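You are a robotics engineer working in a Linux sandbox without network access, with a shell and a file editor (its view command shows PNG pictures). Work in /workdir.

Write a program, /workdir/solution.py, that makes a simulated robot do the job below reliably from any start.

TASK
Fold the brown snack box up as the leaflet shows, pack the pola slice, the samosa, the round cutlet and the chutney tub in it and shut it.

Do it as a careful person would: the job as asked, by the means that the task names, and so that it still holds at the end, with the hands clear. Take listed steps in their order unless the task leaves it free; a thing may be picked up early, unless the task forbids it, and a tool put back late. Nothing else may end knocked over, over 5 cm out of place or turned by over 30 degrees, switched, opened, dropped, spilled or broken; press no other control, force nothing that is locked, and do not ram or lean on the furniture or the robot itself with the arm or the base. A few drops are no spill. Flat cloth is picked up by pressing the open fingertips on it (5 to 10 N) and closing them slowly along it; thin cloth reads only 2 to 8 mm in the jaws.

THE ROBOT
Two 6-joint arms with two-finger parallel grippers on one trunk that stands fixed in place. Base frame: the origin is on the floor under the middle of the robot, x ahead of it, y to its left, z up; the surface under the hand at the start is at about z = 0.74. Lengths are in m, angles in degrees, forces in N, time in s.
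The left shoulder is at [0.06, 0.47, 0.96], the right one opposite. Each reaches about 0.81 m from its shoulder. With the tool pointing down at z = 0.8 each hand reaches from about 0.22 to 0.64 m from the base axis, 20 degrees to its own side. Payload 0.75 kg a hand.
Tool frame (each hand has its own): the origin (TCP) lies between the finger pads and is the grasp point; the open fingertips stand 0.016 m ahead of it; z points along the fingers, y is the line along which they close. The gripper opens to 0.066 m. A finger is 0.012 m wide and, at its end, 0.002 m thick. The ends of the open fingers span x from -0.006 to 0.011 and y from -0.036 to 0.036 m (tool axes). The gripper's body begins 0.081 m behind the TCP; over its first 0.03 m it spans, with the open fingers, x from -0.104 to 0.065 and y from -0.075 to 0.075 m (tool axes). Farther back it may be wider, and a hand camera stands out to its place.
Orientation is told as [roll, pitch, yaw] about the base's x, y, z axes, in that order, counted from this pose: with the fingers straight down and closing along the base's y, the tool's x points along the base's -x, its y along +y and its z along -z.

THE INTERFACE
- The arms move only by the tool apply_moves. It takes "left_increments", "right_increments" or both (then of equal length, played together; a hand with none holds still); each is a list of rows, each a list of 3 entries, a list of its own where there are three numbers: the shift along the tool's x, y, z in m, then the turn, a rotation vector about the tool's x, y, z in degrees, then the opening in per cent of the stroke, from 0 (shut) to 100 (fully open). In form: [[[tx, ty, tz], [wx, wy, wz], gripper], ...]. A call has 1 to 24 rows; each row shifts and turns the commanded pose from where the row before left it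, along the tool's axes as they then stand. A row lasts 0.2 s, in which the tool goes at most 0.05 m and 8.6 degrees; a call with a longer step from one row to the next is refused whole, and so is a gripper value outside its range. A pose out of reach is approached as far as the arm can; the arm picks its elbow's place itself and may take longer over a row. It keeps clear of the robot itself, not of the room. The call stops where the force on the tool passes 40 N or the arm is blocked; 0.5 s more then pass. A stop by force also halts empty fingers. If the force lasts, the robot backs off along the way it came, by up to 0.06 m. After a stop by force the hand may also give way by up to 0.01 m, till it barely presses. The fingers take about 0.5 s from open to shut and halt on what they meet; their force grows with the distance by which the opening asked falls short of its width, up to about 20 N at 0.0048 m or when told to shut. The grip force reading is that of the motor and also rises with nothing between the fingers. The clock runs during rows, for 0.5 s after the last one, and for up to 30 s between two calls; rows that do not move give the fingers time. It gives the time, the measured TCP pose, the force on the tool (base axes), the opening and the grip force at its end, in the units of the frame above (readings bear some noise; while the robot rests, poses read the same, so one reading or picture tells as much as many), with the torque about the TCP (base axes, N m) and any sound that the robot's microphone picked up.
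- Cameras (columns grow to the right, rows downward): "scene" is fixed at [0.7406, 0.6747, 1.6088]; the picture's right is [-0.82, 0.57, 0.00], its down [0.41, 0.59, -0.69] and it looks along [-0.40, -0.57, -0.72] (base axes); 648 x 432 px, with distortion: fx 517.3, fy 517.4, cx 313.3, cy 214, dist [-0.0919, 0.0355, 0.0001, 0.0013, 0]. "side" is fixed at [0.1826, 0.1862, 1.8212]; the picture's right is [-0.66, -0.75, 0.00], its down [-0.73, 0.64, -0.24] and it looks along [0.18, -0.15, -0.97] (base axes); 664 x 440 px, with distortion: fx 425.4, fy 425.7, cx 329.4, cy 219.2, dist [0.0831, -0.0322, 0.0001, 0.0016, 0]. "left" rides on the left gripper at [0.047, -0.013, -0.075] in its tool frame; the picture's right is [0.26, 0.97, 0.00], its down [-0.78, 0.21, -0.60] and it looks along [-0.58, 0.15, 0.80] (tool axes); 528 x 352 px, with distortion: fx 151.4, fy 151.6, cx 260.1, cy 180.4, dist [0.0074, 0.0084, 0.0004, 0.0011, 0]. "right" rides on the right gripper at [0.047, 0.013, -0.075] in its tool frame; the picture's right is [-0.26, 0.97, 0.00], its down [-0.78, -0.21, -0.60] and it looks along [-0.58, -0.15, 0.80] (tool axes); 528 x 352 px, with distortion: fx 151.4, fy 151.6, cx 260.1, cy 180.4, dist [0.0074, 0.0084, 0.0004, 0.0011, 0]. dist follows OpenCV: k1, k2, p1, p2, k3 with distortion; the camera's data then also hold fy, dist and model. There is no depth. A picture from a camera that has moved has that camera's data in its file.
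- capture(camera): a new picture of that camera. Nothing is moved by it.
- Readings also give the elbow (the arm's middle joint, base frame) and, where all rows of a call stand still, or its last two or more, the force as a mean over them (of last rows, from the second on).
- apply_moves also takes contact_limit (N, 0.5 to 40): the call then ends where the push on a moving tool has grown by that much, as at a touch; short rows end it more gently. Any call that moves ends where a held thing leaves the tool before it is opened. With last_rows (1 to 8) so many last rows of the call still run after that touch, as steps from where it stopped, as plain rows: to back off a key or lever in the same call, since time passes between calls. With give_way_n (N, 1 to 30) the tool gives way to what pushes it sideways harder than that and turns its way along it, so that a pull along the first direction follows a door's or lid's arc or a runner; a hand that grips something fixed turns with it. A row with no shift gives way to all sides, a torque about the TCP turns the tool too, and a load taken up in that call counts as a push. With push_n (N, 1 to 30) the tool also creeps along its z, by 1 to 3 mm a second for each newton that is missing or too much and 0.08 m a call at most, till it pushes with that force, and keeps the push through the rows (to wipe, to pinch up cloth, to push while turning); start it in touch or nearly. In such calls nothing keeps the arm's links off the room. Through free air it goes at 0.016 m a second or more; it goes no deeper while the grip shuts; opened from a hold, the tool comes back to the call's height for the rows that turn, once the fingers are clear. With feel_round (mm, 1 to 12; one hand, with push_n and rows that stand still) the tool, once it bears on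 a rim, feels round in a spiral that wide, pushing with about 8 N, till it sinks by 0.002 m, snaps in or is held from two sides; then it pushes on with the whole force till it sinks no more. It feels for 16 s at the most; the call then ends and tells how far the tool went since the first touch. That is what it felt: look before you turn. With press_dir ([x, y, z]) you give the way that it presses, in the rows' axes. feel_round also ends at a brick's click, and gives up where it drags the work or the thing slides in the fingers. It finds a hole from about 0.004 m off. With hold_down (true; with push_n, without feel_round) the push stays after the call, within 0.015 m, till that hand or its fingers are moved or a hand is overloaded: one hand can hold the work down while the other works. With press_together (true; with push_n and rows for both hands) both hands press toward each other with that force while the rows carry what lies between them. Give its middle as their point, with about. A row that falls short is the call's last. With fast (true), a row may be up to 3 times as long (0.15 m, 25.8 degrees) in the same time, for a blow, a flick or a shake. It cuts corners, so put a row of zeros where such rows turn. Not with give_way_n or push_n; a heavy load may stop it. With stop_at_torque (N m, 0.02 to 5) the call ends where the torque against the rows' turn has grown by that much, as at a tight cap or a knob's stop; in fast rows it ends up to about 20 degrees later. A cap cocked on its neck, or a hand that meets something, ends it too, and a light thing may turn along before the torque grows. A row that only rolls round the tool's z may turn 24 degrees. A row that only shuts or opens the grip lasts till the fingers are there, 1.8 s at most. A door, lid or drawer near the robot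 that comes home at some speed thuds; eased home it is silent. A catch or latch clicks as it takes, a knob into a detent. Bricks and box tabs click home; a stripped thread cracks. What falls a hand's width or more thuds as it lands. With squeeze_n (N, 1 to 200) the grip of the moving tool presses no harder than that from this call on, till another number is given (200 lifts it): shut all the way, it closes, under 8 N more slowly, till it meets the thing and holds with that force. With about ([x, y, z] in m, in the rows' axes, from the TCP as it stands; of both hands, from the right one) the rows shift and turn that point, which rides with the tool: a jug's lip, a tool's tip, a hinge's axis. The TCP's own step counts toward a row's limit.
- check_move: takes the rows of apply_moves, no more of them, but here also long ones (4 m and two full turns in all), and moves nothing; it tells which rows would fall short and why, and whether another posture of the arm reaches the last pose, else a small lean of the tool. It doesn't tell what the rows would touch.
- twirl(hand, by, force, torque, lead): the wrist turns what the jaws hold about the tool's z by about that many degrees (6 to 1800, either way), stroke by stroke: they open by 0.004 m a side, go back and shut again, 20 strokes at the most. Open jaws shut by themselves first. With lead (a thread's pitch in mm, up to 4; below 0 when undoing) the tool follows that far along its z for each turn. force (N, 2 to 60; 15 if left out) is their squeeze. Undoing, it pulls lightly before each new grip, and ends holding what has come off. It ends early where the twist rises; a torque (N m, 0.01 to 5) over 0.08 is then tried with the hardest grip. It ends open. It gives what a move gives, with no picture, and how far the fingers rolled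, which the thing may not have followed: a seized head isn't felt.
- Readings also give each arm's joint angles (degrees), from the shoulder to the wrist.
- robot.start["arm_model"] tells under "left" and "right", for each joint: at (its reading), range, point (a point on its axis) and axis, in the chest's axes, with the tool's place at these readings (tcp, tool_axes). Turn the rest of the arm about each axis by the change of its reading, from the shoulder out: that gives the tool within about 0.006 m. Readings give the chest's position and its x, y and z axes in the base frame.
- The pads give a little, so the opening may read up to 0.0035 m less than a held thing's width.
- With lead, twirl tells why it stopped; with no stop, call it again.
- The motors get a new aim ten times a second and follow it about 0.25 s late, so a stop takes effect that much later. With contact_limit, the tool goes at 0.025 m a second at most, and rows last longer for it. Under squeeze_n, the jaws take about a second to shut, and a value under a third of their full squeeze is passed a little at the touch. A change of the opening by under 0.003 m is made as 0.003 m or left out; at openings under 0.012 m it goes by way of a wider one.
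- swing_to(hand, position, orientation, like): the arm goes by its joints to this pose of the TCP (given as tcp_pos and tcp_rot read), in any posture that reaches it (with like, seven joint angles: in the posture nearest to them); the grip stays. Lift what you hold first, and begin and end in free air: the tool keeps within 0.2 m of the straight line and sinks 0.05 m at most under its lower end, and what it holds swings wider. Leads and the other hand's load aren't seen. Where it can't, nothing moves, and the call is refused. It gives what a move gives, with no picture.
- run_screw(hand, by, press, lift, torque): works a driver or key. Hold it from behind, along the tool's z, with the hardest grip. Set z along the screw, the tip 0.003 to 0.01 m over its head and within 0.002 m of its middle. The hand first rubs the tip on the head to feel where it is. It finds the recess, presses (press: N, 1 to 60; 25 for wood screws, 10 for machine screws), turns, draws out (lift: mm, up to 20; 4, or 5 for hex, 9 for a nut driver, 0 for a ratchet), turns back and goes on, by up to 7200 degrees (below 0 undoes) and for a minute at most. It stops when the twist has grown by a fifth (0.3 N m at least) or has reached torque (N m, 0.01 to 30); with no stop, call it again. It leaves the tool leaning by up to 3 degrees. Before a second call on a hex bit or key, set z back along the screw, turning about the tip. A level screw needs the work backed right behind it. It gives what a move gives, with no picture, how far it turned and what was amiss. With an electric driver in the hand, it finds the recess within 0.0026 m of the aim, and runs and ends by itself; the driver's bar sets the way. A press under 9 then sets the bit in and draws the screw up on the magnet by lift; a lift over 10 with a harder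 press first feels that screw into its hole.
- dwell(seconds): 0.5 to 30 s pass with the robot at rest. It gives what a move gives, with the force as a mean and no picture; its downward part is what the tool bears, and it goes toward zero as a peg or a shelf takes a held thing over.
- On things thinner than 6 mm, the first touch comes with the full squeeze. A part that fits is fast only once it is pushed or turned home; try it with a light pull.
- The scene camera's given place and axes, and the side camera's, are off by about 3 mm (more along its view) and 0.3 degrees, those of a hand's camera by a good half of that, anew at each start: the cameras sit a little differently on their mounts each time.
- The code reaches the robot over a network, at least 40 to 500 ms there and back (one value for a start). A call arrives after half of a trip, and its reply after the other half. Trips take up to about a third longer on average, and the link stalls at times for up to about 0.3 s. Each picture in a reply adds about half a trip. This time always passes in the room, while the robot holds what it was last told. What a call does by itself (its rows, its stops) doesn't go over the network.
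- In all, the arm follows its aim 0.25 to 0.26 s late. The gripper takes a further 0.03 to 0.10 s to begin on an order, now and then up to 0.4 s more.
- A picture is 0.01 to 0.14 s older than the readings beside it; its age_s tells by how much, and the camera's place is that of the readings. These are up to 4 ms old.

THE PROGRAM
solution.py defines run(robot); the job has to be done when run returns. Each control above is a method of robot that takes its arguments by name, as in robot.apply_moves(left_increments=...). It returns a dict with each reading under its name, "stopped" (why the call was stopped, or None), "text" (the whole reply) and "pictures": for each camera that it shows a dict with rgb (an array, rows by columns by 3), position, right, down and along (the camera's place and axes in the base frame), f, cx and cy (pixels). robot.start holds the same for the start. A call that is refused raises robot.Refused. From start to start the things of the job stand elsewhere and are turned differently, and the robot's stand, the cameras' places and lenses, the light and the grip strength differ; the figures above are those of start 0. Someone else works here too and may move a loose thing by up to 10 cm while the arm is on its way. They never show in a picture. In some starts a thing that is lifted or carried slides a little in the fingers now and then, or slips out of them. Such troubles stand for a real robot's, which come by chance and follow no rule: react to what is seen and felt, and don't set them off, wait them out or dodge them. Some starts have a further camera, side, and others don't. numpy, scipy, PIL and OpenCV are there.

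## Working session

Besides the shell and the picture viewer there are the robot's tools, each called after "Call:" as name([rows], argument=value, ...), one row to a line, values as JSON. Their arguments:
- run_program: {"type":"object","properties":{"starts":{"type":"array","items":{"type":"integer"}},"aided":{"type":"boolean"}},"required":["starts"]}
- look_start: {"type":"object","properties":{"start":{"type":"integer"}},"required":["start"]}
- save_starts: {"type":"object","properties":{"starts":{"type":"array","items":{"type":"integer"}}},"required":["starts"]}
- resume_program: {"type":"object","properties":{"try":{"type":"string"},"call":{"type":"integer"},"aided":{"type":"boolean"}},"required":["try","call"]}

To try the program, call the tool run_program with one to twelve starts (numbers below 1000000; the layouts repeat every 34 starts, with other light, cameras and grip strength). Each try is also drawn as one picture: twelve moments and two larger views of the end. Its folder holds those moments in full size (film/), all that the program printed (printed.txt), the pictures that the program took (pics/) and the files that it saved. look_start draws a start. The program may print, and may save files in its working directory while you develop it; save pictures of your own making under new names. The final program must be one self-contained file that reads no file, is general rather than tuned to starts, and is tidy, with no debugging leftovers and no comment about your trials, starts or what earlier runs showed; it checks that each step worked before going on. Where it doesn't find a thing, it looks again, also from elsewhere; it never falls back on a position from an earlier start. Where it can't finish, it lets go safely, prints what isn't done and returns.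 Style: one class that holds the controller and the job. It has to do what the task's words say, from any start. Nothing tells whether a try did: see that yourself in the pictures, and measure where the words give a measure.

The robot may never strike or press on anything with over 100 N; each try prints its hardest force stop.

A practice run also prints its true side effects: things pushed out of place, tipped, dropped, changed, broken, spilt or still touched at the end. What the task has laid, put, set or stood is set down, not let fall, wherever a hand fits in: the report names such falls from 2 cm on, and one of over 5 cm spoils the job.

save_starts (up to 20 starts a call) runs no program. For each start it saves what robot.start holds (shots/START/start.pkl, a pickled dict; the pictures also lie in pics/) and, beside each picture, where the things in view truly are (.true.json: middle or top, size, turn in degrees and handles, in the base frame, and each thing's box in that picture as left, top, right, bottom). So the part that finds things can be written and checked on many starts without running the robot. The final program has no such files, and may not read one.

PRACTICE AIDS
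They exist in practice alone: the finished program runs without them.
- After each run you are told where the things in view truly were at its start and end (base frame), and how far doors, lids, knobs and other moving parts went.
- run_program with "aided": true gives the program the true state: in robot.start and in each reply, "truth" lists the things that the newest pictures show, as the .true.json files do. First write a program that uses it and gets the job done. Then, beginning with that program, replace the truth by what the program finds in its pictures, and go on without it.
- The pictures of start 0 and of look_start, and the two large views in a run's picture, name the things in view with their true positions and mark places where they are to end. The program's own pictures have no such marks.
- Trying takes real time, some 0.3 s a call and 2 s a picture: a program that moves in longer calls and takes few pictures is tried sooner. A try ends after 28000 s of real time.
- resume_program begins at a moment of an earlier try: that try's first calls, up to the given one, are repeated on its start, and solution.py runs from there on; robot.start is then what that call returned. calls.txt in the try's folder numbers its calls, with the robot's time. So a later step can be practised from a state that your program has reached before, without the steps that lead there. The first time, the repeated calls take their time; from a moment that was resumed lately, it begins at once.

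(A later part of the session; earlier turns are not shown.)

Call:
run_program(starts=[1020,1021,1022,1023,1024,1025,1026,1027,1028,1029,1030,1031], aided=false)

```text
start 1020: the program ran to its end; ended at 1637 s after 893 calls; force stops 2, the hardest at 46 N; side effects: none; picture: runs/136_start1020/film.png
truly, at the start (base frame, m): brown snack box middle [0.388, 0.13, 0.741], turned 22.0 degrees; pola slice middle [0.659, -0.175, 0.761], turned -89.0 degrees; brown snack box inside top [0.387, 0.132, 0.743], turned 22.0 degrees; samosa middle [0.577, -0.178, 0.759], turned -89.0 degrees; round cutlet middle [0.492, -0.18, 0.759], turned 91.0 degrees; chutney tub middle [0.409, -0.182, 0.761], turned -89.0 degrees; brown snack box left side middle [0.275, 0.086, 0.741], turned to 0.0 degrees (shut 90.0, open 0.0); brown snack box back wall middle [0.341, 0.247, 0.741], turned to -0.0 degrees (shut 90.0, open 0.0); brown snack box left back ear middle [0.23, 0.202, 0.741], turned to 0.0 degrees (shut 90.0, open 0.0); small white board middle [0.534, -0.179, 0.745], turned -89.0 degrees; brown snack box left front ear middle [0.322, -0.033, 0.741], turned to -0.0 degrees (shut 90.0, open 0.0); brown snack box inner wall middle [0.454, -0.037, 0.741], turned to 0.0 degrees (shut 90.0, open 0.0); brown snack box front wall middle [0.434, 0.013, 0.741], turned to -0.0 degrees (shut 90.0, open 0.0); brown snack box wall top middle [0.444, -0.012, 0.741], turned to -0.0 degrees (shut 90.0, open 0.0); brown snack box right side middle [0.5, 0.174, 0.741], turned to 0.0 degrees (shut 90.0, open 0.0); brown snack box right back ear middle [0.454, 0.291, 0.741], turned to 0.0 degrees (shut 90.0, open 0.0)
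truly, at the end (base frame, m): brown snack box middle [0.391, 0.029, 0.741], turned 0.0 degrees; brown snack box inside top [0.391, 0.03, 0.743], turned 0.0 degrees; samosa middle [0.341, 0.074, 0.752], turned 31.0 degrees; chutney tub middle [0.35, -0.012, 0.754], turned -59.0 degrees; green napkin middle [0.638, -0.414, 0.763], its own corners [[0.653, -0.417, 0.741], [0.671, -0.31, 0.741], [0.606, -0.345, 0.754], [0.621, -0.533, 0.741]], 23% lying open; small white board middle [0.535, -0.179, 0.745], turned -89.0 degrees; brown snack box wall top middle [0.391, -0.07, 0.79], turned to 81.8 degrees (shut 90.0, open 0.0)
truly, parts that move: brown snack box left side turns from 90 (shut) to 0 (open) degrees: 0 at the start, 0 to 148.3 on the way, 89.5 at the end; brown snack box back wall turns from 90 (shut) to 0 (open) degrees: -0 at the start, -0.8 to 90.5 on the way, 87.5 at the end; brown snack box left back ear turns from 90 (shut) to 0 (open) degrees: 0 at the start, -35.3 to 150.9 on the way, 90 at the end; brown snack box left front ear turns from 90 (shut) to 0 (open) degrees: -0 at the start, -35.3 to 150.7 on the way, 89.6 at the end; brown snack box inner wall turns from 90 (shut) to 0 (open) degrees: 0 at the start, -0.7 to 110.9 on the way, 98.1 at the end; brown snack box front wall turns from 90 (shut) to 0 (open) degrees: -0 at the start, -0.2 to 90.6 on the way, 89.5 at the end; brown snack box wall top turns from 90 (shut) to 0 (open) degrees: -0 at the start, -0.9 to 97.7 on the way, 81.8 at the end; brown snack box right side turns from 90 (shut) to 0 (open) degrees: 0 at the start, 0 to 148.8 on the way, 89.5 at the end
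The box is folded, packed and shut.

start 1021: the program ran to its end; ended at 1542 s after 950 calls; force stops 0; side effects: none; picture: runs/136_start1021/film.png
truly, at the start (base frame, m): brown snack box middle [0.453, 0.095, 0.741], turned -8.0 degrees; pola slice middle [0.338, -0.275, 0.761], turned 97.0 degrees; brown snack box inside top [0.453, 0.097, 0.743], turned -8.0 degrees; samosa middle [0.42, -0.265, 0.759], turned 97.0 degrees; round cutlet middle [0.504, -0.255, 0.759], turned -83.0 degrees; chutney tub middle [0.587, -0.245, 0.761], turned 97.0 degrees; brown snack box left front ear middle [0.315, -0.013, 0.741], turned to -0.0 degrees (shut 90.0, open 0.0); brown snack box left side middle [0.333, 0.113, 0.741], turned to 0.0 degrees (shut 90.0, open 0.0); brown snack box front wall middle [0.434, -0.029, 0.741], turned to -0.0 degrees (shut 90.0, open 0.0); brown snack box wall top middle [0.43, -0.056, 0.741], turned to -0.0 degrees (shut 90.0, open 0.0); brown snack box inner wall middle [0.426, -0.083, 0.741], turned to 0.0 degrees (shut 90.0, open 0.0); small white board middle [0.462, -0.26, 0.745], turned 97.0 degrees; brown snack box left back ear middle [0.352, 0.237, 0.741], turned to 0.0 degrees (shut 90.0, open 0.0); brown snack box back wall middle [0.471, 0.22, 0.741], turned to -0.0 degrees (shut 90.0, open 0.0); brown snack box right front ear middle [0.553, -0.048, 0.741], turned to -0.0 degrees (shut 90.0, open 0.0); brown snack box right side middle [0.572, 0.078, 0.741], turned to 0.0 degrees (shut 90.0, open 0.0)
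truly, at the end (base frame, m): brown snack box middle [0.382, 0.03, 0.741], turned 0.0 degrees; pola slice middle [0.423, 0.073, 0.754], turned -96.0 degrees; brown snack box inside top [0.382, 0.032, 0.743], turned 0.0 degrees; samosa middle [0.346, 0.071, 0.752], turned -12.0 degrees; small white board middle [0.462, -0.26, 0.745], turned 97.0 degrees; green napkin middle [0.588, -0.464, 0.763], its own corners [[0.603, -0.467, 0.741], [0.621, -0.36, 0.741], [0.556, -0.395, 0.754], [0.571, -0.583, 0.741]], 23% lying open; brown snack box wall top middle [0.382, -0.068, 0.79], turned to 82.8 degrees (shut 90.0, open 0.0)
truly, parts that move: brown snack box left front ear turns from 90 (shut) to 0 (open) degrees: -0 at the start, -25.8 to 153.5 on the way, 89.6 at the end; brown snack box left side turns from 90 (shut) to 0 (open) degrees: 0 at the start, 0 to 146.2 on the way, 89.5 at the end; brown snack box front wall turns from 90 (shut) to 0 (open) degrees: -0 at the start, -0.2 to 90.9 on the way, 89.5 at the end; brown snack box wall top turns from 90 (shut) to 0 (open) degrees: -0 at the start, -0.9 to 97.9 on the way, 82.8 at the end; brown snack box inner wall turns from 90 (shut) to 0 (open) degrees: 0 at the start, 0 to 110.3 on the way, 97.7 at the end; brown snack box left back ear turns from 90 (shut) to 0 (open) degrees: 0 at the start, -25.9 to 157.1 on the way, 90.1 at the end; brown snack box back wall turns from 90 (shut) to 0 (open) degrees: -0 at the start, -0.6 to 90.5 on the way, 87.5 at the end; brown snack box right front ear turns from 90 (shut) to 0 (open) degrees: -0 at the start, -28 to 150.3 on the way, 89.6 at the end
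The box is folded, packed and shut.

start 1022: the program ran to its end; ended at 1630 s after 841 calls; force stops 0; side effects: none; picture: runs/136_start1022/film.png
truly, at the start (base frame, m): brown snack box middle [0.443, 0.119, 0.741], turned 10.0 degrees; pola slice middle [0.556, -0.198, 0.761], turned -77.0 degrees; brown snack box inside top [0.443, 0.121, 0.743], turned 10.0 degrees; samosa middle [0.476, -0.217, 0.759], turned -77.0 degrees; round cutlet middle [0.394, -0.237, 0.759], turned 103.0 degrees; chutney tub middle [0.313, -0.255, 0.761], turned -77.0 degrees; small white board middle [0.435, -0.227, 0.745], turned -77.0 degrees; brown snack box left side middle [0.324, 0.098, 0.741], turned to 0.0 degrees (shut 90.0, open 0.0); brown snack box left front ear middle [0.346, -0.027, 0.741], turned to -0.0 degrees (shut 90.0, open 0.0); brown snack box front wall middle [0.465, -0.005, 0.741], turned to -0.0 degrees (shut 90.0, open 0.0); brown snack box inner wall middle [0.474, -0.058, 0.741], turned to 0.0 degrees (shut 90.0, open 0.0); brown snack box wall top middle [0.47, -0.032, 0.741], turned to -0.0 degrees (shut 90.0, open 0.0); brown snack box left back ear middle [0.303, 0.222, 0.741], turned to 0.0 degrees (shut 90.0, open 0.0); brown snack box back wall middle [0.422, 0.243, 0.741], turned to -0.0 degrees (shut 90.0, open 0.0); brown snack box right side middle [0.562, 0.14, 0.741], turned to 0.0 degrees (shut 90.0, open 0.0); brown snack box right front ear middle [0.584, 0.014, 0.741], turned to -0.0 degrees (shut 90.0, open 0.0)
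truly, at the end (base frame, m): brown snack box middle [0.388, 0.027, 0.741], turned 0.0 degrees; pola slice middle [0.438, 0.073, 0.754], turned -105.0 degrees; brown snack box inside top [0.388, 0.029, 0.743], turned 0.0 degrees; round cutlet middle [0.431, -0.017, 0.752], turned 27.0 degrees; chutney tub middle [0.35, -0.013, 0.754], turned -48.0 degrees; small white board middle [0.435, -0.227, 0.745], turned -77.0 degrees; green napkin middle [0.638, -0.413, 0.763], its own corners [[0.653, -0.417, 0.741], [0.671, -0.31, 0.741], [0.606, -0.345, 0.754], [0.621, -0.533, 0.741]], 23% lying open; brown snack box wall top middle [0.389, -0.071, 0.79], turned to 81.3 degrees (shut 90.0, open 0.0); brown snack box left front ear middle [0.321, -0.072, 0.766], turned to 89.6 degrees (shut 90.0, open 0.0)
truly, parts that move: brown snack box left side turns from 90 (shut) to 0 (open) degrees: 0 at the start, 0 to 146.8 on the way, 89.5 at the end; brown snack box left front ear turns from 90 (shut) to 0 (open) degrees: -0 at the start, -27.9 to 153 on the way, 89.6 at the end; brown snack box front wall turns from 90 (shut) to 0 (open) degrees: -0 at the start, -0.2 to 90.7 on the way, 89.5 at the end; brown snack box inner wall turns from 90 (shut) to 0 (open) degrees: 0 at the start, 0 to 110.7 on the way, 98.8 at the end; brown snack box wall top turns from 90 (shut) to 0 (open) degrees: -0 at the start, -0.7 to 97.7 on the way, 81.3 at the end; brown snack box left back ear turns from 90 (shut) to 0 (open) degrees: 0 at the start, -27.9 to 158.5 on the way, 90.6 at the end; brown snack box back wall turns from 90 (shut) to 0 (open) degrees: -0 at the start, -0.9 to 90.5 on the way, 87.5 at the end; brown snack box right side turns from 90 (shut) to 0 (open) degrees: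 0 at the start, 0 to 147.2 on the way, 89.5 at the end
The box is folded, packed and shut.

start 1023: the program ran to its end; ended at 1422 s after 914 calls; force stops 0; side effects: none; picture: runs/136_start1023/film.png
truly, at the start (base frame, m): brown snack box middle [0.351, 0.113, 0.741], turned 0.0 degrees; pola slice middle [0.344, -0.199, 0.761], turned 71.0 degrees; brown snack box inside top [0.351, 0.115, 0.743], turned 0.0 degrees; samosa middle [0.422, -0.225, 0.759], turned 71.0 degrees; round cutlet middle [0.502, -0.253, 0.759], turned -109.0 degrees; chutney tub middle [0.58, -0.28, 0.761], turned 71.0 degrees; small white board middle [0.462, -0.239, 0.745], turned 71.0 degrees; brown snack box inner wall middle [0.35, -0.067, 0.741], turned to 0.0 degrees (shut 90.0, open 0.0); brown snack box left side middle [0.23, 0.114, 0.741], turned to 0.0 degrees (shut 90.0, open 0.0); brown snack box wall top middle [0.35, -0.04, 0.741], turned to -0.0 degrees (shut 90.0, open 0.0); brown snack box left front ear middle [0.23, -0.013, 0.741], turned to -0.0 degrees (shut 90.0, open 0.0); brown snack box front wall middle [0.35, -0.012, 0.741], turned to -0.0 degrees (shut 90.0, open 0.0); brown snack box right front ear middle [0.471, -0.015, 0.741], turned to -0.0 degrees (shut 90.0, open 0.0); brown snack box left back ear middle [0.231, 0.239, 0.741], turned to 0.0 degrees (shut 90.0, open 0.0); brown snack box back wall middle [0.351, 0.239, 0.741], turned to -0.0 degrees (shut 90.0, open 0.0); green napkin middle [0.588, -0.464, 0.763], its own corners [[0.603, -0.467, 0.741], [0.621, -0.36, 0.741], [0.556, -0.395, 0.754], [0.571, -0.583, 0.741]], 23% lying open
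truly, at the end (base frame, m): brown snack box middle [0.385, 0.015, 0.741], turned 0.0 degrees; pola slice middle [0.421, 0.061, 0.754], turned -90.0 degrees; brown snack box inside top [0.385, 0.017, 0.743], turned 0.0 degrees; samosa middle [0.35, 0.057, 0.752], turned -7.0 degrees; small white board middle [0.462, -0.239, 0.745], turned 71.0 degrees; green napkin middle [0.588, -0.464, 0.763], its own corners [[0.603, -0.467, 0.741], [0.621, -0.36, 0.741], [0.556, -0.395, 0.754], [0.571, -0.583, 0.741]], 23% lying open; brown snack box wall top middle [0.385, -0.083, 0.79], turned to 80.3 degrees (shut 90.0, open 0.0); brown snack box left front ear middle [0.318, -0.083, 0.766], turned to 89.6 degrees (shut 90.0, open 0.0); brown snack box front wall middle [0.385, -0.086, 0.766], turned to 89.5 degrees (shut 90.0, open 0.0)
truly, parts that move: brown snack box inner wall turns from 90 (shut) to 0 (open) degrees: 0 at the start, -0.6 to 112.4 on the way, 98.8 at the end; brown snack box left side turns from 90 (shut) to 0 (open) degrees: 0 at the start, 0 to 148.2 on the way, 89.4 at the end; brown snack box wall top turns from 90 (shut) to 0 (open) degrees: -0 at the start, -1 to 97.9 on the way, 80.3 at the end; brown snack box left front ear turns from 90 (shut) to 0 (open) degrees: -0 at the start, -34 to 153.3 on the way, 89.6 at the end; brown snack box front wall turns from 90 (shut) to 0 (open) degrees: -0 at the start, -0.2 to 90.6 on the way, 89.5 at the end; brown snack box right front ear turns from 90 (shut) to 0 (open) degrees: -0 at the start, -31.6 to 152.7 on the way, 89.6 at the end; brown snack box left back ear turns from 90 (shut) to 0 (open) degrees: 0 at the start, -34 to 155.3 on the way, 89.7 at the end; brown snack box back wall turns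 from 90 (shut) to 0 (open) degrees: -0 at the start, -0.6 to 90.5 on the way, 87.5 at the end
The box is folded, packed and shut.

start 1024: the program ran to its end; ended at 1799 s after 1114 calls; force stops 1, the hardest at 40 N; side effects: none; picture: runs/136_start1024/film.png
truly, at the start (base frame, m): brown snack box middle [0.41, 0.144, 0.741], turned -25.0 degrees; pola slice middle [0.382, -0.2, 0.761], turned 85.0 degrees; brown snack box inside top [0.411, 0.145, 0.743], turned -25.0 degrees; samosa middle [0.464, -0.207, 0.759], turned 85.0 degrees; round cutlet middle [0.548, -0.214, 0.759], turned -95.0 degrees; chutney tub middle [0.631, -0.221, 0.761], turned 85.0 degrees; small white board middle [0.506, -0.21, 0.745], turned 85.0 degrees; brown snack box front wall middle [0.357, 0.03, 0.741], turned to -0.0 degrees (shut 90.0, open 0.0); brown snack box wall top middle [0.345, 0.005, 0.741], turned to -0.0 degrees (shut 90.0, open 0.0); brown snack box left front ear middle [0.247, 0.079, 0.741], turned to -0.0 degrees (shut 90.0, open 0.0); brown snack box inner wall middle [0.334, -0.019, 0.741], turned to 0.0 degrees (shut 90.0, open 0.0); brown snack box left side middle [0.301, 0.195, 0.741], turned to 0.0 degrees (shut 90.0, open 0.0); brown snack box right front ear middle [0.465, -0.023, 0.741], turned to -0.0 degrees (shut 90.0, open 0.0); brown snack box right side middle [0.519, 0.092, 0.741], turned to 0.0 degrees (shut 90.0, open 0.0); brown snack box back wall middle [0.463, 0.258, 0.741], turned to -0.0 degrees (shut 90.0, open 0.0); brown snack box left back ear middle [0.354, 0.308, 0.741], turned to 0.0 degrees (shut 90.0, open 0.0)
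truly, at the end (base frame, m): brown snack box middle [0.391, 0.024, 0.741], turned 0.0 degrees; pola slice middle [0.431, 0.063, 0.754], turned -94.0 degrees; brown snack box inside top [0.391, 0.025, 0.743], turned 0.0 degrees; round cutlet middle [0.434, -0.023, 0.752], turned 174.0 degrees; small white board middle [0.506, -0.21, 0.745], turned 85.0 degrees; green napkin middle [0.638, -0.414, 0.763], its own corners [[0.653, -0.417, 0.741], [0.671, -0.31, 0.741], [0.606, -0.345, 0.754], [0.621, -0.533, 0.741]], 23% lying open; brown snack box wall top middle [0.39, -0.075, 0.79], turned to 81.5 degrees (shut 90.0, open 0.0); brown snack box left front ear middle [0.323, -0.074, 0.766], turned to 89.6 degrees (shut 90.0, open 0.0)
truly, parts that move: brown snack box front wall turns from 90 (shut) to 0 (open) degrees: -0 at the start, -0.2 to 90.6 on the way, 89.6 at the end; brown snack box wall top turns from 90 (shut) to 0 (open) degrees: -0 at the start, -0.8 to 98.5 on the way, 81.5 at the end; brown snack box left front ear turns from 90 (shut) to 0 (open) degrees: -0 at the start, -32.1 to 153.1 on the way, 89.6 at the end; brown snack box inner wall turns from 90 (shut) to 0 (open) degrees: 0 at the start, -0.4 to 109.5 on the way, 99 at the end; brown snack box left side turns from 90 (shut) to 0 (open) degrees: 0 at the start, 0 to 147.7 on the way, 89.5 at the end; brown snack box right front ear turns from 90 (shut) to 0 (open) degrees: -0 at the start, -33.3 to 151 on the way, 89.6 at the end; brown snack box right side turns from 90 (shut) to 0 (open) degrees: 0 at the start, 0 to 148.4 on the way, 89.5 at the end; brown snack box back wall turns from 90 (shut) to 0 (open) degrees: -0 at the start, -0.6 to 90.5 on the way, 87.5 at the end
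The box is folded, packed and shut.

start 1025: the program ran to its end; ended at 1494 s after 956 calls; force stops 1, the hardest at 40 N; side effects: none; picture: runs/136_start1025/film.png
truly, at the start (base frame, m): brown snack box middle [0.431, 0.117, 0.741], turned 8.0 degrees; pola slice middle [0.438, -0.215, 0.761], turned 83.0 degrees; brown snack box inside top [0.431, 0.119, 0.743], turned 8.0 degrees; samosa middle [0.52, -0.225, 0.759], turned 83.0 degrees; round cutlet middle [0.604, -0.235, 0.759], turned -97.0 degrees; chutney tub middle [0.686, -0.246, 0.761], turned 83.0 degrees; brown snack box left side middle [0.311, 0.101, 0.741], turned to 0.0 degrees (shut 90.0, open 0.0); brown snack box left front ear middle [0.329, -0.026, 0.741], turned to -0.0 degrees (shut 90.0, open 0.0); small white board middle [0.562, -0.23, 0.745], turned 83.0 degrees; brown snack box front wall middle [0.448, -0.007, 0.741], turned to -0.0 degrees (shut 90.0, open 0.0); brown snack box wall top middle [0.452, -0.035, 0.741], turned to -0.0 degrees (shut 90.0, open 0.0); brown snack box inner wall middle [0.456, -0.061, 0.741], turned to 0.0 degrees (shut 90.0, open 0.0); brown snack box left back ear middle [0.295, 0.225, 0.741], turned to 0.0 degrees (shut 90.0, open 0.0); brown snack box back wall middle [0.414, 0.242, 0.741], turned to -0.0 degrees (shut 90.0, open 0.0); brown snack box right side middle [0.551, 0.134, 0.741], turned to 0.0 degrees (shut 90.0, open 0.0); brown snack box right front ear middle [0.568, 0.007, 0.741], turned to -0.0 degrees (shut 90.0, open 0.0)
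truly, at the end (base frame, m): brown snack box middle [0.385, 0.031, 0.741], turned 0.0 degrees; pola slice middle [0.425, 0.073, 0.754], turned -95.0 degrees; brown snack box inside top [0.385, 0.032, 0.743], turned 0.0 degrees; small white board middle [0.563, -0.229, 0.745], turned 83.0 degrees; brown snack box wall top middle [0.386, -0.068, 0.79], turned to 81.3 degrees (shut 90.0, open 0.0)
truly, parts that move: brown snack box left side turns from 90 (shut) to 0 (open) degrees: 0 at the start, 0 to 155.2 on the way, 90.1 at the end; brown snack box left front ear turns from 90 (shut) to 0 (open) degrees: -0 at the start, -60.6 to 152.8 on the way, 89.6 at the end; brown snack box front wall turns from 90 (shut) to 0 (open) degrees: -0 at the start, -0.2 to 90.6 on the way, 89.5 at the end; brown snack box wall top turns from 90 (shut) to 0 (open) degrees: -0 at the start, -1.1 to 97.6 on the way, 81.3 at the end; brown snack box inner wall turns from 90 (shut) to 0 (open) degrees: 0 at the start, -0.2 to 109.4 on the way, 98.7 at the end; brown snack box left back ear turns from 90 (shut) to 0 (open) degrees: 0 at the start, -60.5 to 156.8 on the way, 90 at the end; brown snack box back wall turns from 90 (shut) to 0 (open) degrees: -0 at the start, -0.8 to 90.5 on the way, 87.5 at the end; brown snack box right side turns from 90 (shut) to 0 (open) degrees: 0 at the start, 0 to 148.1 on the way, 89.6 at the end
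The box is folded, packed and shut.

start 1026: the program ran to its end; ended at 1453 s after 882 calls; force stops 0; side effects: none; picture: runs/136_start1026/film.png
truly, at the start (base frame, m): brown snack box middle [0.349, 0.02, 0.741], turned -9.0 degrees; pola slice middle [0.59, -0.346, 0.761], turned -91.0 degrees; brown snack box inside top [0.349, 0.022, 0.743], turned -9.0 degrees; samosa middle [0.507, -0.345, 0.759], turned -91.0 degrees; round cutlet middle [0.423, -0.344, 0.759], turned 89.0 degrees; chutney tub middle [0.34, -0.342, 0.761], turned -91.0 degrees; brown snack box left side middle [0.23, 0.038, 0.741], turned to 0.0 degrees (shut 90.0, open 0.0); brown snack box left front ear middle [0.211, -0.088, 0.741], turned to -0.0 degrees (shut 90.0, open 0.0); brown snack box front wall middle [0.33, -0.105, 0.741], turned to -0.0 degrees (shut 90.0, open 0.0); brown snack box wall top middle [0.326, -0.132, 0.741], turned to -0.0 degrees (shut 90.0, open 0.0); brown snack box inner wall middle [0.322, -0.158, 0.741], turned to 0.0 degrees (shut 90.0, open 0.0); brown snack box left back ear middle [0.248, 0.162, 0.741], turned to 0.0 degrees (shut 90.0, open 0.0); brown snack box back wall middle [0.368, 0.144, 0.741], turned to -0.0 degrees (shut 90.0, open 0.0); brown snack box right side middle [0.468, 0.002, 0.741], turned to 0.0 degrees (shut 90.0, open 0.0); brown snack box right front ear middle [0.449, -0.124, 0.741], turned to -0.0 degrees (shut 90.0, open 0.0); brown snack box right back ear middle [0.487, 0.126, 0.741], turned to 0.0 degrees (shut 90.0, open 0.0)
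truly, at the end (base frame, m): brown snack box middle [0.381, 0.029, 0.741], turned 0.0 degrees; brown snack box inside top [0.381, 0.031, 0.743], turned 0.0 degrees; samosa middle [0.339, 0.066, 0.752], turned 105.0 degrees; round cutlet middle [0.421, -0.017, 0.752], turned -27.0 degrees; chutney tub middle [0.341, -0.011, 0.754], turned -62.0 degrees; small white board middle [0.465, -0.345, 0.745], turned -91.0 degrees; green napkin middle [0.538, -0.514, 0.763], its own corners [[0.553, -0.517, 0.741], [0.571, -0.41, 0.741], [0.506, -0.445, 0.754], [0.521, -0.633, 0.741]], 23% lying open; brown snack box wall top middle [0.381, -0.069, 0.79], turned to 81.8 degrees (shut 90.0, open 0.0); brown snack box left front ear middle [0.313, -0.069, 0.766], turned to 89.6 degrees (shut 90.0, open 0.0)
truly, parts that move: brown snack box left side turns from 90 (shut) to 0 (open) degrees: 0 at the start, 0 to 147.4 on the way, 89.5 at the end; brown snack box left front ear turns from 90 (shut) to 0 (open) degrees: -0 at the start, -30.7 to 153.2 on the way, 89.6 at the end; brown snack box front wall turns from 90 (shut) to 0 (open) degrees: -0 at the start, -0.2 to 90.5 on the way, 89.5 at the end; brown snack box wall top turns from 90 (shut) to 0 (open) degrees: -0 at the start, -0.1 to 97.5 on the way, 81.8 at the end; brown snack box inner wall turns from 90 (shut) to 0 (open) degrees: 0 at the start, -0.1 to 112 on the way, 97.9 at the end; brown snack box left back ear turns from 90 (shut) to 0 (open) degrees: 0 at the start, -30.7 to 157.2 on the way, 89.7 at the end; brown snack box back wall turns from 90 (shut) to 0 (open) degrees: -0 at the start, -0.4 to 90.5 on the way, 87.5 at the end; brown snack box right side turns from 90 (shut) to 0 (open) degrees: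 0 at the start, 0 to 150.6 on the way, 89.5 at the end
The box is folded, packed and shut.

start 1027: the program ran to its end; ended at 1642 s after 948 calls; force stops 1, the hardest at 40 N; side effects: none; picture: runs/136_start1027/film.png
truly, at the start (base frame, m): brown snack box middle [0.364, 0.141, 0.741], turned -1.0 degrees; pola slice middle [0.557, -0.161, 0.761], turned -72.0 degrees; brown snack box inside top [0.364, 0.143, 0.743], turned -1.0 degrees; samosa middle [0.478, -0.187, 0.759], turned -72.0 degrees; round cutlet middle [0.398, -0.212, 0.759], turned 108.0 degrees; chutney tub middle [0.319, -0.237, 0.761], turned -72.0 degrees; brown snack box front wall middle [0.361, 0.016, 0.741], turned to -0.0 degrees (shut 90.0, open 0.0); brown snack box left side middle [0.243, 0.144, 0.741], turned to 0.0 degrees (shut 90.0, open 0.0); small white board middle [0.438, -0.2, 0.745], turned -72.0 degrees; brown snack box wall top middle [0.36, -0.012, 0.741], turned to -0.0 degrees (shut 90.0, open 0.0); brown snack box left front ear middle [0.24, 0.017, 0.741], turned to -0.0 degrees (shut 90.0, open 0.0); brown snack box right side middle [0.484, 0.139, 0.741], turned to 0.0 degrees (shut 90.0, open 0.0); brown snack box inner wall middle [0.36, -0.039, 0.741], turned to 0.0 degrees (shut 90.0, open 0.0); brown snack box back wall middle [0.366, 0.267, 0.741], turned to -0.0 degrees (shut 90.0, open 0.0); brown snack box right front ear middle [0.481, 0.011, 0.741], turned to -0.0 degrees (shut 90.0, open 0.0); brown snack box left back ear middle [0.246, 0.269, 0.741], turned to 0.0 degrees (shut 90.0, open 0.0)
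truly, at the end (base frame, m): brown snack box middle [0.384, 0.026, 0.741], turned 0.0 degrees; pola slice middle [0.422, 0.071, 0.754], turned -91.0 degrees; brown snack box inside top [0.384, 0.028, 0.743], turned 0.0 degrees; round cutlet middle [0.428, -0.017, 0.752], turned 16.0 degrees; chutney tub middle [0.344, -0.013, 0.754], turned -58.0 degrees; green napkin middle [0.588, -0.414, 0.763], its own corners [[0.603, -0.417, 0.741], [0.621, -0.31, 0.741], [0.556, -0.345, 0.754], [0.571, -0.533, 0.741]], 23% lying open; small white board middle [0.438, -0.199, 0.745], turned -73.0 degrees; brown snack box wall top middle [0.385, -0.072, 0.79], turned to 81.6 degrees (shut 90.0, open 0.0); brown snack box left front ear middle [0.317, -0.073, 0.766], turned to 89.6 degrees (shut 90.0, open 0.0)
truly, parts that move: brown snack box front wall turns from 90 (shut) to 0 (open) degrees: -0 at the start, -0.2 to 90.7 on the way, 89.5 at the end; brown snack box left side turns from 90 (shut) to 0 (open) degrees: 0 at the start, 0 to 146.9 on the way, 89.6 at the end; brown snack box wall top turns from 90 (shut) to 0 (open) degrees: -0 at the start, -0.9 to 98 on the way, 81.6 at the end; brown snack box left front ear turns from 90 (shut) to 0 (open) degrees: -0 at the start, -28.3 to 151.7 on the way, 89.6 at the end; brown snack box right side turns from 90 (shut) to 0 (open) degrees: 0 at the start, 0 to 148.6 on the way, 89.6 at the end; brown snack box inner wall turns from 90 (shut) to 0 (open) degrees: 0 at the start, -0.1 to 110.3 on the way, 98.3 at the end; brown snack box back wall turns from 90 (shut) to 0 (open) degrees: -0 at the start, -0.7 to 90.5 on the way, 87.5 at the end; brown snack box right front ear turns from 90 (shut) to 0 (open) degrees: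 -0 at the start, -29 to 151.2 on the way, 89.6 at the end
The box is folded, packed and shut.

start 1028: the program ran to its end; ended at 1449 s after 934 calls; force stops 0; side effects: none; picture: runs/136_start1028/film.png
truly, at the start (base frame, m): brown snack box middle [0.432, 0.145, 0.741], turned 23.0 degrees; pola slice middle [0.533, -0.151, 0.761], turned -89.0 degrees; brown snack box inside top [0.431, 0.146, 0.743], turned 23.0 degrees; samosa middle [0.45, -0.153, 0.759], turned -89.0 degrees; round cutlet middle [0.366, -0.153, 0.759], turned 91.0 degrees; chutney tub middle [0.283, -0.154, 0.761], turned -89.0 degrees; brown snack box left side middle [0.321, 0.097, 0.741], turned to 0.0 degrees (shut 90.0, open 0.0); brown snack box left back ear middle [0.271, 0.212, 0.741], turned to 0.0 degrees (shut 90.0, open 0.0); brown snack box left front ear middle [0.372, -0.02, 0.741], turned to -0.0 degrees (shut 90.0, open 0.0); brown snack box back wall middle [0.381, 0.26, 0.741], turned to -0.0 degrees (shut 90.0, open 0.0); brown snack box front wall middle [0.482, 0.03, 0.741], turned to -0.0 degrees (shut 90.0, open 0.0); brown snack box wall top middle [0.493, 0.004, 0.741], turned to -0.0 degrees (shut 90.0, open 0.0); brown snack box inner wall middle [0.503, -0.02, 0.741], turned to 0.0 degrees (shut 90.0, open 0.0); brown snack box right side middle [0.542, 0.193, 0.741], turned to 0.0 degrees (shut 90.0, open 0.0); small white board middle [0.408, -0.153, 0.745], turned -89.0 degrees; brown snack box left lid wing middle [0.23, 0.33, 0.741], turned to 0.0 degrees (shut 90.0, open 0.0)
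truly, at the end (base frame, m): brown snack box middle [0.382, 0.063, 0.741], turned 0.0 degrees; pola slice middle [0.429, 0.116, 0.754], turned -127.0 degrees; brown snack box inside top [0.382, 0.065, 0.743], turned 0.0 degrees; round cutlet middle [0.424, 0.02, 0.752], turned -29.0 degrees; chutney tub middle [0.343, 0.022, 0.754], turned -91.0 degrees; small white board middle [0.408, -0.153, 0.745], turned -89.0 degrees; green napkin middle [0.638, -0.414, 0.763], its own corners [[0.653, -0.417, 0.741], [0.671, -0.31, 0.741], [0.606, -0.345, 0.754], [0.621, -0.533, 0.741]], 23% lying open
truly, parts that move: brown snack box left side turns from 90 (shut) to 0 (open) degrees: 0 at the start, 0 to 147.8 on the way, 89.6 at the end; brown snack box left back ear turns from 90 (shut) to 0 (open) degrees: 0 at the start, -32.5 to 156.9 on the way, 90 at the end; brown snack box left front ear turns from 90 (shut) to 0 (open) degrees: -0 at the start, -32.6 to 153.1 on the way, 89.6 at the end; brown snack box back wall turns from 90 (shut) to 0 (open) degrees: -0 at the start, -0.8 to 90.5 on the way, 87.5 at the end; brown snack box front wall turns from 90 (shut) to 0 (open) degrees: -0 at the start, -0.2 to 90.5 on the way, 89.5 at the end; brown snack box wall top turns from 90 (shut) to 0 (open) degrees: -0 at the start, -0.9 to 97.9 on the way, 79.7 at the end; brown snack box inner wall turns from 90 (shut) to 0 (open) degrees: 0 at the start, -0.1 to 109.1 on the way, 99.3 at the end; brown snack box right side turns from 90 (shut) to 0 (open) degrees: 0 at the start, 0 to 145.9 on the way, 89.6 at the end
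The box is folded, packed and shut.

start 1029: the program ran to its end; ended at 1641 s after 959 calls; force stops 1, the hardest at 40 N; side effects: none; picture: runs/136_start1029/film.png
truly, at the start (base frame, m): brown snack box middle [0.369, 0.126, 0.741], turned 6.0 degrees; pola slice middle [0.287, -0.21, 0.761], turned 96.0 degrees; brown snack box inside top [0.369, 0.127, 0.743], turned 6.0 degrees; samosa middle [0.369, -0.2, 0.759], turned 96.0 degrees; round cutlet middle [0.453, -0.191, 0.759], turned -84.0 degrees; chutney tub middle [0.536, -0.183, 0.761], turned 96.0 degrees; brown snack box front wall middle [0.381, 0.0, 0.741], turned to -0.0 degrees (shut 90.0, open 0.0); brown snack box left side middle [0.249, 0.114, 0.741], turned to 0.0 degrees (shut 90.0, open 0.0); brown snack box wall top middle [0.384, -0.027, 0.741], turned to -0.0 degrees (shut 90.0, open 0.0); brown snack box left front ear middle [0.262, -0.013, 0.741], turned to -0.0 degrees (shut 90.0, open 0.0); brown snack box inner wall middle [0.387, -0.054, 0.741], turned to 0.0 degrees (shut 90.0, open 0.0); brown snack box right side middle [0.489, 0.137, 0.741], turned to 0.0 degrees (shut 90.0, open 0.0); brown snack box back wall middle [0.357, 0.251, 0.741], turned to -0.0 degrees (shut 90.0, open 0.0); brown snack box right front ear middle [0.502, 0.011, 0.741], turned to -0.0 degrees (shut 90.0, open 0.0); small white board middle [0.411, -0.196, 0.745], turned 96.0 degrees; brown snack box left back ear middle [0.237, 0.239, 0.741], turned to 0.0 degrees (shut 90.0, open 0.0)
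truly, at the end (base frame, m): brown snack box middle [0.388, 0.015, 0.741], turned -1.0 degrees; pola slice middle [0.425, 0.057, 0.754], turned -89.0 degrees; brown snack box inside top [0.388, 0.016, 0.743], turned -1.0 degrees; samosa middle [0.355, 0.056, 0.752], turned -15.0 degrees; chutney tub middle [0.35, -0.023, 0.754], turned 126.0 degrees; green napkin middle [0.588, -0.464, 0.763], its own corners [[0.603, -0.467, 0.741], [0.621, -0.36, 0.741], [0.556, -0.395, 0.754], [0.571, -0.583, 0.741]], 23% lying open; small white board middle [0.411, -0.196, 0.745], turned 96.0 degrees; brown snack box wall top middle [0.387, -0.084, 0.79], turned to 81.4 degrees (shut 90.0, open 0.0); brown snack box left front ear middle [0.32, -0.083, 0.766], turned to 89.6 degrees (shut 90.0, open 0.0); brown snack box front wall middle [0.387, -0.087, 0.766], turned to 89.6 degrees (shut 90.0, open 0.0); brown snack box inner wall middle [0.387, -0.081, 0.767], turned to 99.0 degrees (shut 90.0, open 0.0)
truly, parts that move: brown snack box front wall turns from 90 (shut) to 0 (open) degrees: -0 at the start, -0.2 to 90.7 on the way, 89.6 at the end; brown snack box left side turns from 90 (shut) to 0 (open) degrees: 0 at the start, 0 to 147.8 on the way, 89.5 at the end; brown snack box wall top turns from 90 (shut) to 0 (open) degrees: -0 at the start, -0.1 to 97.7 on the way, 81.4 at the end; brown snack box left front ear turns from 90 (shut) to 0 (open) degrees: -0 at the start, -32.4 to 153.1 on the way, 89.6 at the end; brown snack box inner wall turns from 90 (shut) to 0 (open) degrees: 0 at the start, 0 to 110.5 on the way, 99 at the end; brown snack box right side turns from 90 (shut) to 0 (open) degrees: 0 at the start, 0 to 147.2 on the way, 89.5 at the end;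 brown snack box back wall turns from 90 (shut) to 0 (open) degrees: -0 at the start, -1 to 90.5 on the way, 87.5 at the end; brown snack box right front ear turns from 90 (shut) to 0 (open) degrees: -0 at the start, -28.6 to 149.5 on the way, 89.6 at the end
The box is folded, packed and shut.

start 1030: the program ran to its end; ended at 1574 s after 896 calls; force stops 1, the hardest at 40 N; side effects: none; picture: runs/136_start1030/film.png
truly, at the start (base frame, m): brown snack box middle [0.409, 0.177, 0.741], turned 23.0 degrees; pola slice middle [0.555, -0.202, 0.761], turned -93.0 degrees; brown snack box inside top [0.409, 0.178, 0.743], turned 23.0 degrees; samosa middle [0.472, -0.198, 0.759], turned -93.0 degrees; round cutlet middle [0.388, -0.193, 0.759], turned 87.0 degrees; chutney tub middle [0.305, -0.189, 0.761], turned -93.0 degrees; brown snack box left front ear middle [0.347, 0.013, 0.741], turned to -0.0 degrees (shut 90.0, open 0.0); brown snack box left side middle [0.298, 0.13, 0.741], turned to 0.0 degrees (shut 90.0, open 0.0); brown snack box front wall middle [0.458, 0.061, 0.741], turned to -0.0 degrees (shut 90.0, open 0.0); brown snack box wall top middle [0.469, 0.036, 0.741], turned to -0.0 degrees (shut 90.0, open 0.0); small white board middle [0.43, -0.196, 0.745], turned -93.0 degrees; brown snack box inner wall middle [0.479, 0.011, 0.741], turned to 0.0 degrees (shut 90.0, open 0.0); brown snack box left back ear middle [0.25, 0.246, 0.741], turned to 0.0 degrees (shut 90.0, open 0.0); brown snack box back wall middle [0.361, 0.293, 0.741], turned to -0.0 degrees (shut 90.0, open 0.0); brown snack box right front ear middle [0.57, 0.106, 0.741], turned to -0.0 degrees (shut 90.0, open 0.0); brown snack box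 right side middle [0.521, 0.223, 0.741], turned to 0.0 degrees (shut 90.0, open 0.0)
truly, at the end (base frame, m): brown snack box middle [0.383, 0.028, 0.741], turned 1.0 degrees; brown snack box inside top [0.383, 0.03, 0.743], turned 1.0 degrees; round cutlet middle [0.425, -0.013, 0.752], turned -63.0 degrees; chutney tub middle [0.345, -0.012, 0.754], turned -78.0 degrees; small white board middle [0.43, -0.196, 0.745], turned -93.0 degrees; green napkin middle [0.638, -0.414, 0.763], its own corners [[0.653, -0.417, 0.741], [0.671, -0.31, 0.741], [0.606, -0.345, 0.754], [0.621, -0.533, 0.741]], 23% lying open; brown snack box wall top middle [0.385, -0.07, 0.79], turned to 81.6 degrees (shut 90.0, open 0.0); brown snack box left front ear middle [0.317, -0.071, 0.766], turned to 89.6 degrees (shut 90.0, open 0.0); brown snack box front wall middle [0.385, -0.074, 0.766], turned to 89.5 degrees (shut 90.0, open 0.0)
truly, parts that move: brown snack box left front ear turns from 90 (shut) to 0 (open) degrees: -0 at the start, -27.9 to 152.9 on the way, 89.6 at the end; brown snack box left side turns from 90 (shut) to 0 (open) degrees: 0 at the start, 0 to 146.7 on the way, 89.6 at the end; brown snack box front wall turns from 90 (shut) to 0 (open) degrees: -0 at the start, -0.2 to 90.5 on the way, 89.5 at the end; brown snack box wall top turns from 90 (shut) to 0 (open) degrees: -0 at the start, -1.2 to 98 on the way, 81.6 at the end; brown snack box inner wall turns from 90 (shut) to 0 (open) degrees: 0 at the start, -0.1 to 110 on the way, 98.7 at the end; brown snack box left back ear turns from 90 (shut) to 0 (open) degrees: 0 at the start, -27.9 to 156.7 on the way, 89.6 at the end; brown snack box back wall turns from 90 (shut) to 0 (open) degrees: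 -0 at the start, -1 to 90.5 on the way, 87.5 at the end; brown snack box right front ear turns from 90 (shut) to 0 (open) degrees: -0 at the start, -31.7 to 149.1 on the way, 89.6 at the end
The box is folded, packed and shut.

start 1031: the program ran to its end; ended at 1348 s after 858 calls; force stops 0; side effects: none; picture: runs/136_start1031/film.png
truly, at the start (base frame, m): brown snack box middle [0.43, 0.128, 0.741], turned 25.0 degrees; pola slice middle [0.309, -0.288, 0.761], turned 98.0 degrees; brown snack box inside top [0.43, 0.13, 0.743], turned 25.0 degrees; samosa middle [0.391, -0.277, 0.759], turned 98.0 degrees; round cutlet middle [0.475, -0.265, 0.759], turned -82.0 degrees; chutney tub middle [0.557, -0.254, 0.761], turned 98.0 degrees; brown snack box left side middle [0.321, 0.077, 0.741], turned to 0.0 degrees (shut 90.0, open 0.0); brown snack box left front ear middle [0.375, -0.038, 0.741], turned to -0.0 degrees (shut 90.0, open 0.0); brown snack box front wall middle [0.484, 0.014, 0.741], turned to -0.0 degrees (shut 90.0, open 0.0); small white board middle [0.433, -0.271, 0.745], turned 98.0 degrees; brown snack box left back ear middle [0.268, 0.19, 0.741], turned to 0.0 degrees (shut 90.0, open 0.0); brown snack box wall top middle [0.495, -0.011, 0.741], turned to -0.0 degrees (shut 90.0, open 0.0); brown snack box inner wall middle [0.507, -0.035, 0.741], turned to 0.0 degrees (shut 90.0, open 0.0); brown snack box back wall middle [0.377, 0.242, 0.741], turned to -0.0 degrees (shut 90.0, open 0.0); brown snack box right side middle [0.54, 0.179, 0.741], turned to 0.0 degrees (shut 90.0, open 0.0); brown snack box right front ear middle [0.594, 0.064, 0.741], turned to -0.0 degrees (shut 90.0, open 0.0)
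truly, at the end (base frame, m): brown snack box middle [0.391, 0.013, 0.741], turned 0.0 degrees; pola slice middle [0.429, 0.056, 0.754], turned -96.0 degrees; brown snack box inside top [0.391, 0.015, 0.743], turned 0.0 degrees; samosa middle [0.354, 0.055, 0.752], turned -12.0 degrees; round cutlet middle [0.431, -0.029, 0.752], turned 141.0 degrees; small white board middle [0.433, -0.271, 0.745], turned 98.0 degrees; green napkin middle [0.638, -0.464, 0.763], its own corners [[0.653, -0.467, 0.741], [0.671, -0.36, 0.741], [0.606, -0.395, 0.754], [0.621, -0.583, 0.741]], 23% lying open; brown snack box wall top middle [0.39, -0.085, 0.79], turned to 81.6 degrees (shut 90.0, open 0.0); brown snack box front wall middle [0.39, -0.088, 0.766], turned to 89.6 degrees (shut 90.0, open 0.0); brown snack box inner wall middle [0.39, -0.082, 0.767], turned to 98.7 degrees (shut 90.0, open 0.0)
truly, parts that move: brown snack box left side turns from 90 (shut) to 0 (open) degrees: 0 at the start, 0 to 152.5 on the way, 89.7 at the end; brown snack box left front ear turns from 90 (shut) to 0 (open) degrees: -0 at the start, -51.5 to 152.5 on the way, 89.6 at the end; brown snack box front wall turns from 90 (shut) to 0 (open) degrees: -0 at the start, -0.2 to 90.5 on the way, 89.6 at the end; brown snack box left back ear turns from 90 (shut) to 0 (open) degrees: 0 at the start, -51.4 to 155.4 on the way, 89.4 at the end; brown snack box wall top turns from 90 (shut) to 0 (open) degrees: -0 at the start, -1 to 98 on the way, 81.6 at the end; brown snack box inner wall turns from 90 (shut) to 0 (open) degrees: 0 at the start, -0.1 to 111.1 on the way, 98.7 at the end; brown snack box back wall turns from 90 (shut) to 0 (open) degrees: -0 at the start, -0.5 to 90.5 on the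 way, 87.5 at the end; brown snack box right side turns from 90 (shut) to 0 (open) degrees: 0 at the start, 0 to 154.2 on the way, 89.8 at the end
The box is folded, packed and shut.
```

```bash
cd /workdir && cp solution.py keep/solution_136.py && ls runs/136_start1020/film | tr '\n' ' '; python3 -c "
from PIL import Image; import glob
print(Image.open('runs/136_start1020/film.png').size, [Image.open(f).size for f in sorted(glob.glob('runs/136_start1020/film/*.png'))[-3:]])"; ls runs/136_start1020 | head; for r in runs/136_*; do echo $r $(grep -c . $r/calls.txt) $(cat $r/printed.txt | tr '\n' ' '); done; head -3 runs/136_start1020/calls.txt | cut -c1-200
```

```text
00_0s.png 01_78s.png 02_155s.png 03_326s.png 04_502s.png 05_667s.png 06_854s.png 07_1039s.png 08_1210s.png 09_1368s.png 10_1536s.png 11_1637s.png (1280, 1000) [(640, 400), (640, 400), (640, 400)]
calls.txt
film
film.png
pics
printed.txt
solution.py
runs/136_start1020 893 The box is folded, packed and shut.
runs/136_start1021 950 The box is folded, packed and shut.
runs/136_start1022 841 The box is folded, packed and shut.
runs/136_start1023 914 The box is folded, packed and shut.
runs/136_start1024 1114 The box is folded, packed and shut.
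runs/136_start1025 956 The box is folded, packed and shut.
runs/136_start1026 882 The box is folded, packed and shut.
runs/136_start1027 948 The box is folded, packed and shut.
runs/136_start1028 934 The box is folded, packed and shut.
runs/136_start1029 959 The box is folded, packed and shut.
runs/136_start1030 896 The box is folded, packed and shut.
runs/136_start1031 858 The box is folded, packed and shut.
1 0.9 s swing_to
2 5.5 s apply_moves
3 6.5 s swing_to
```

View /workdir/runs/136_start1024/film.png

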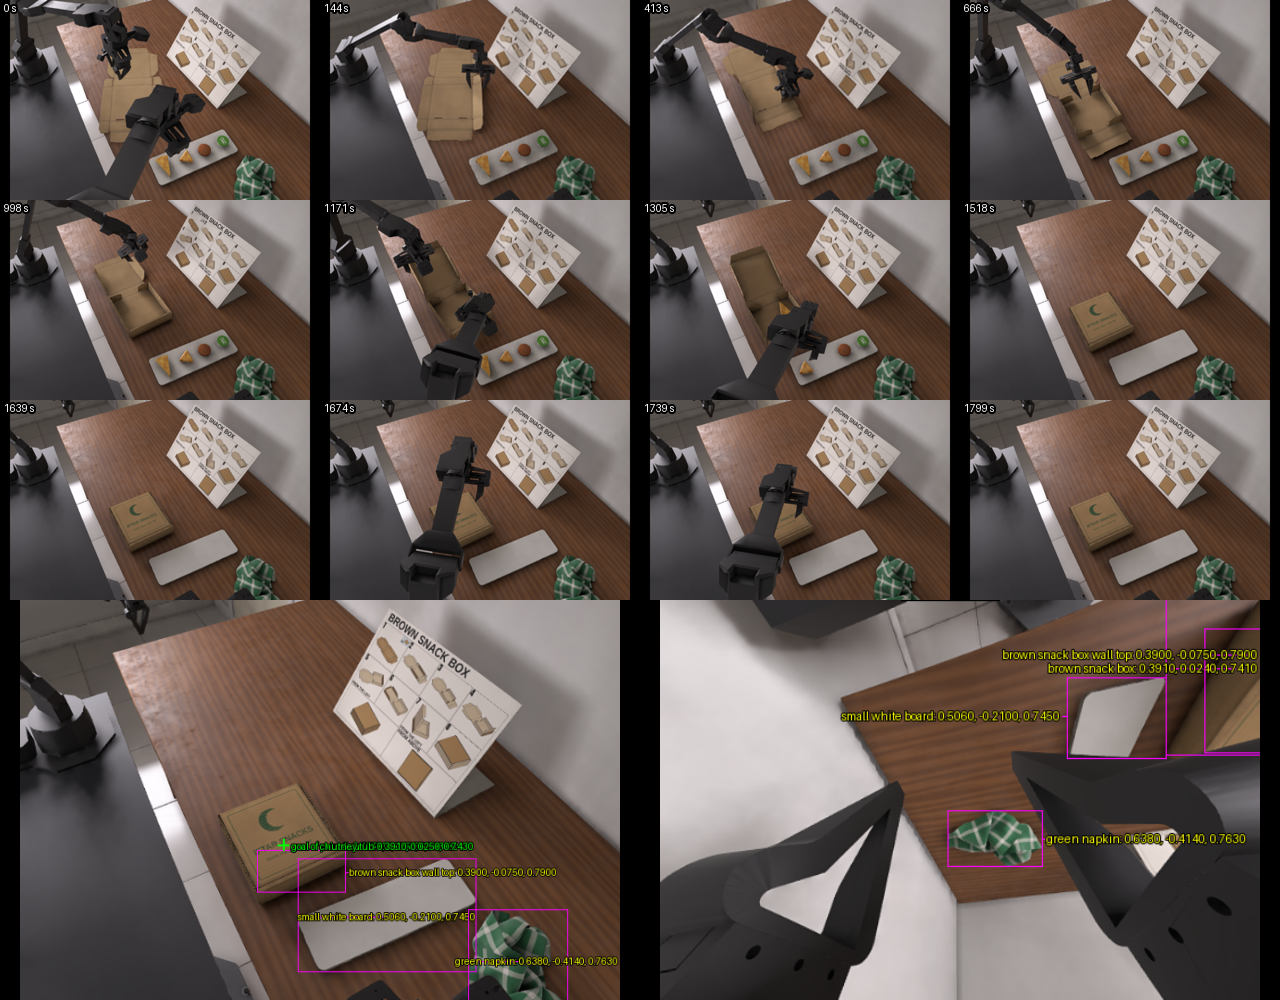

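```bash
cd /workdir && cat > ends.py <<'EOF'
import sys,glob,cv2,numpy as np
ims=[]
for r in sorted(glob.glob(f'runs/{sys.argv[1]}_*')):
    im=cv2.imread(sorted(glob.glob(r+'/film/*.png'))[-1])[130:370,150:490]
    im=cv2.resize(im,None,fx=1.25,fy=1.25,interpolation=cv2.INTER_CUBIC); cv2.putText(im,r.split('start')[1],(4,18),0,.6,(0,255,255),2); ims.append(im)
while len(ims)%4: ims.append(ims[0]*0)
cv2.imwrite('v/m.png',np.vstack([np.hstack(ims[i:i+4]) for i in range(0,len(ims),4)]))
EOF
python3 ends.py 136
```

```text
(no output)
```

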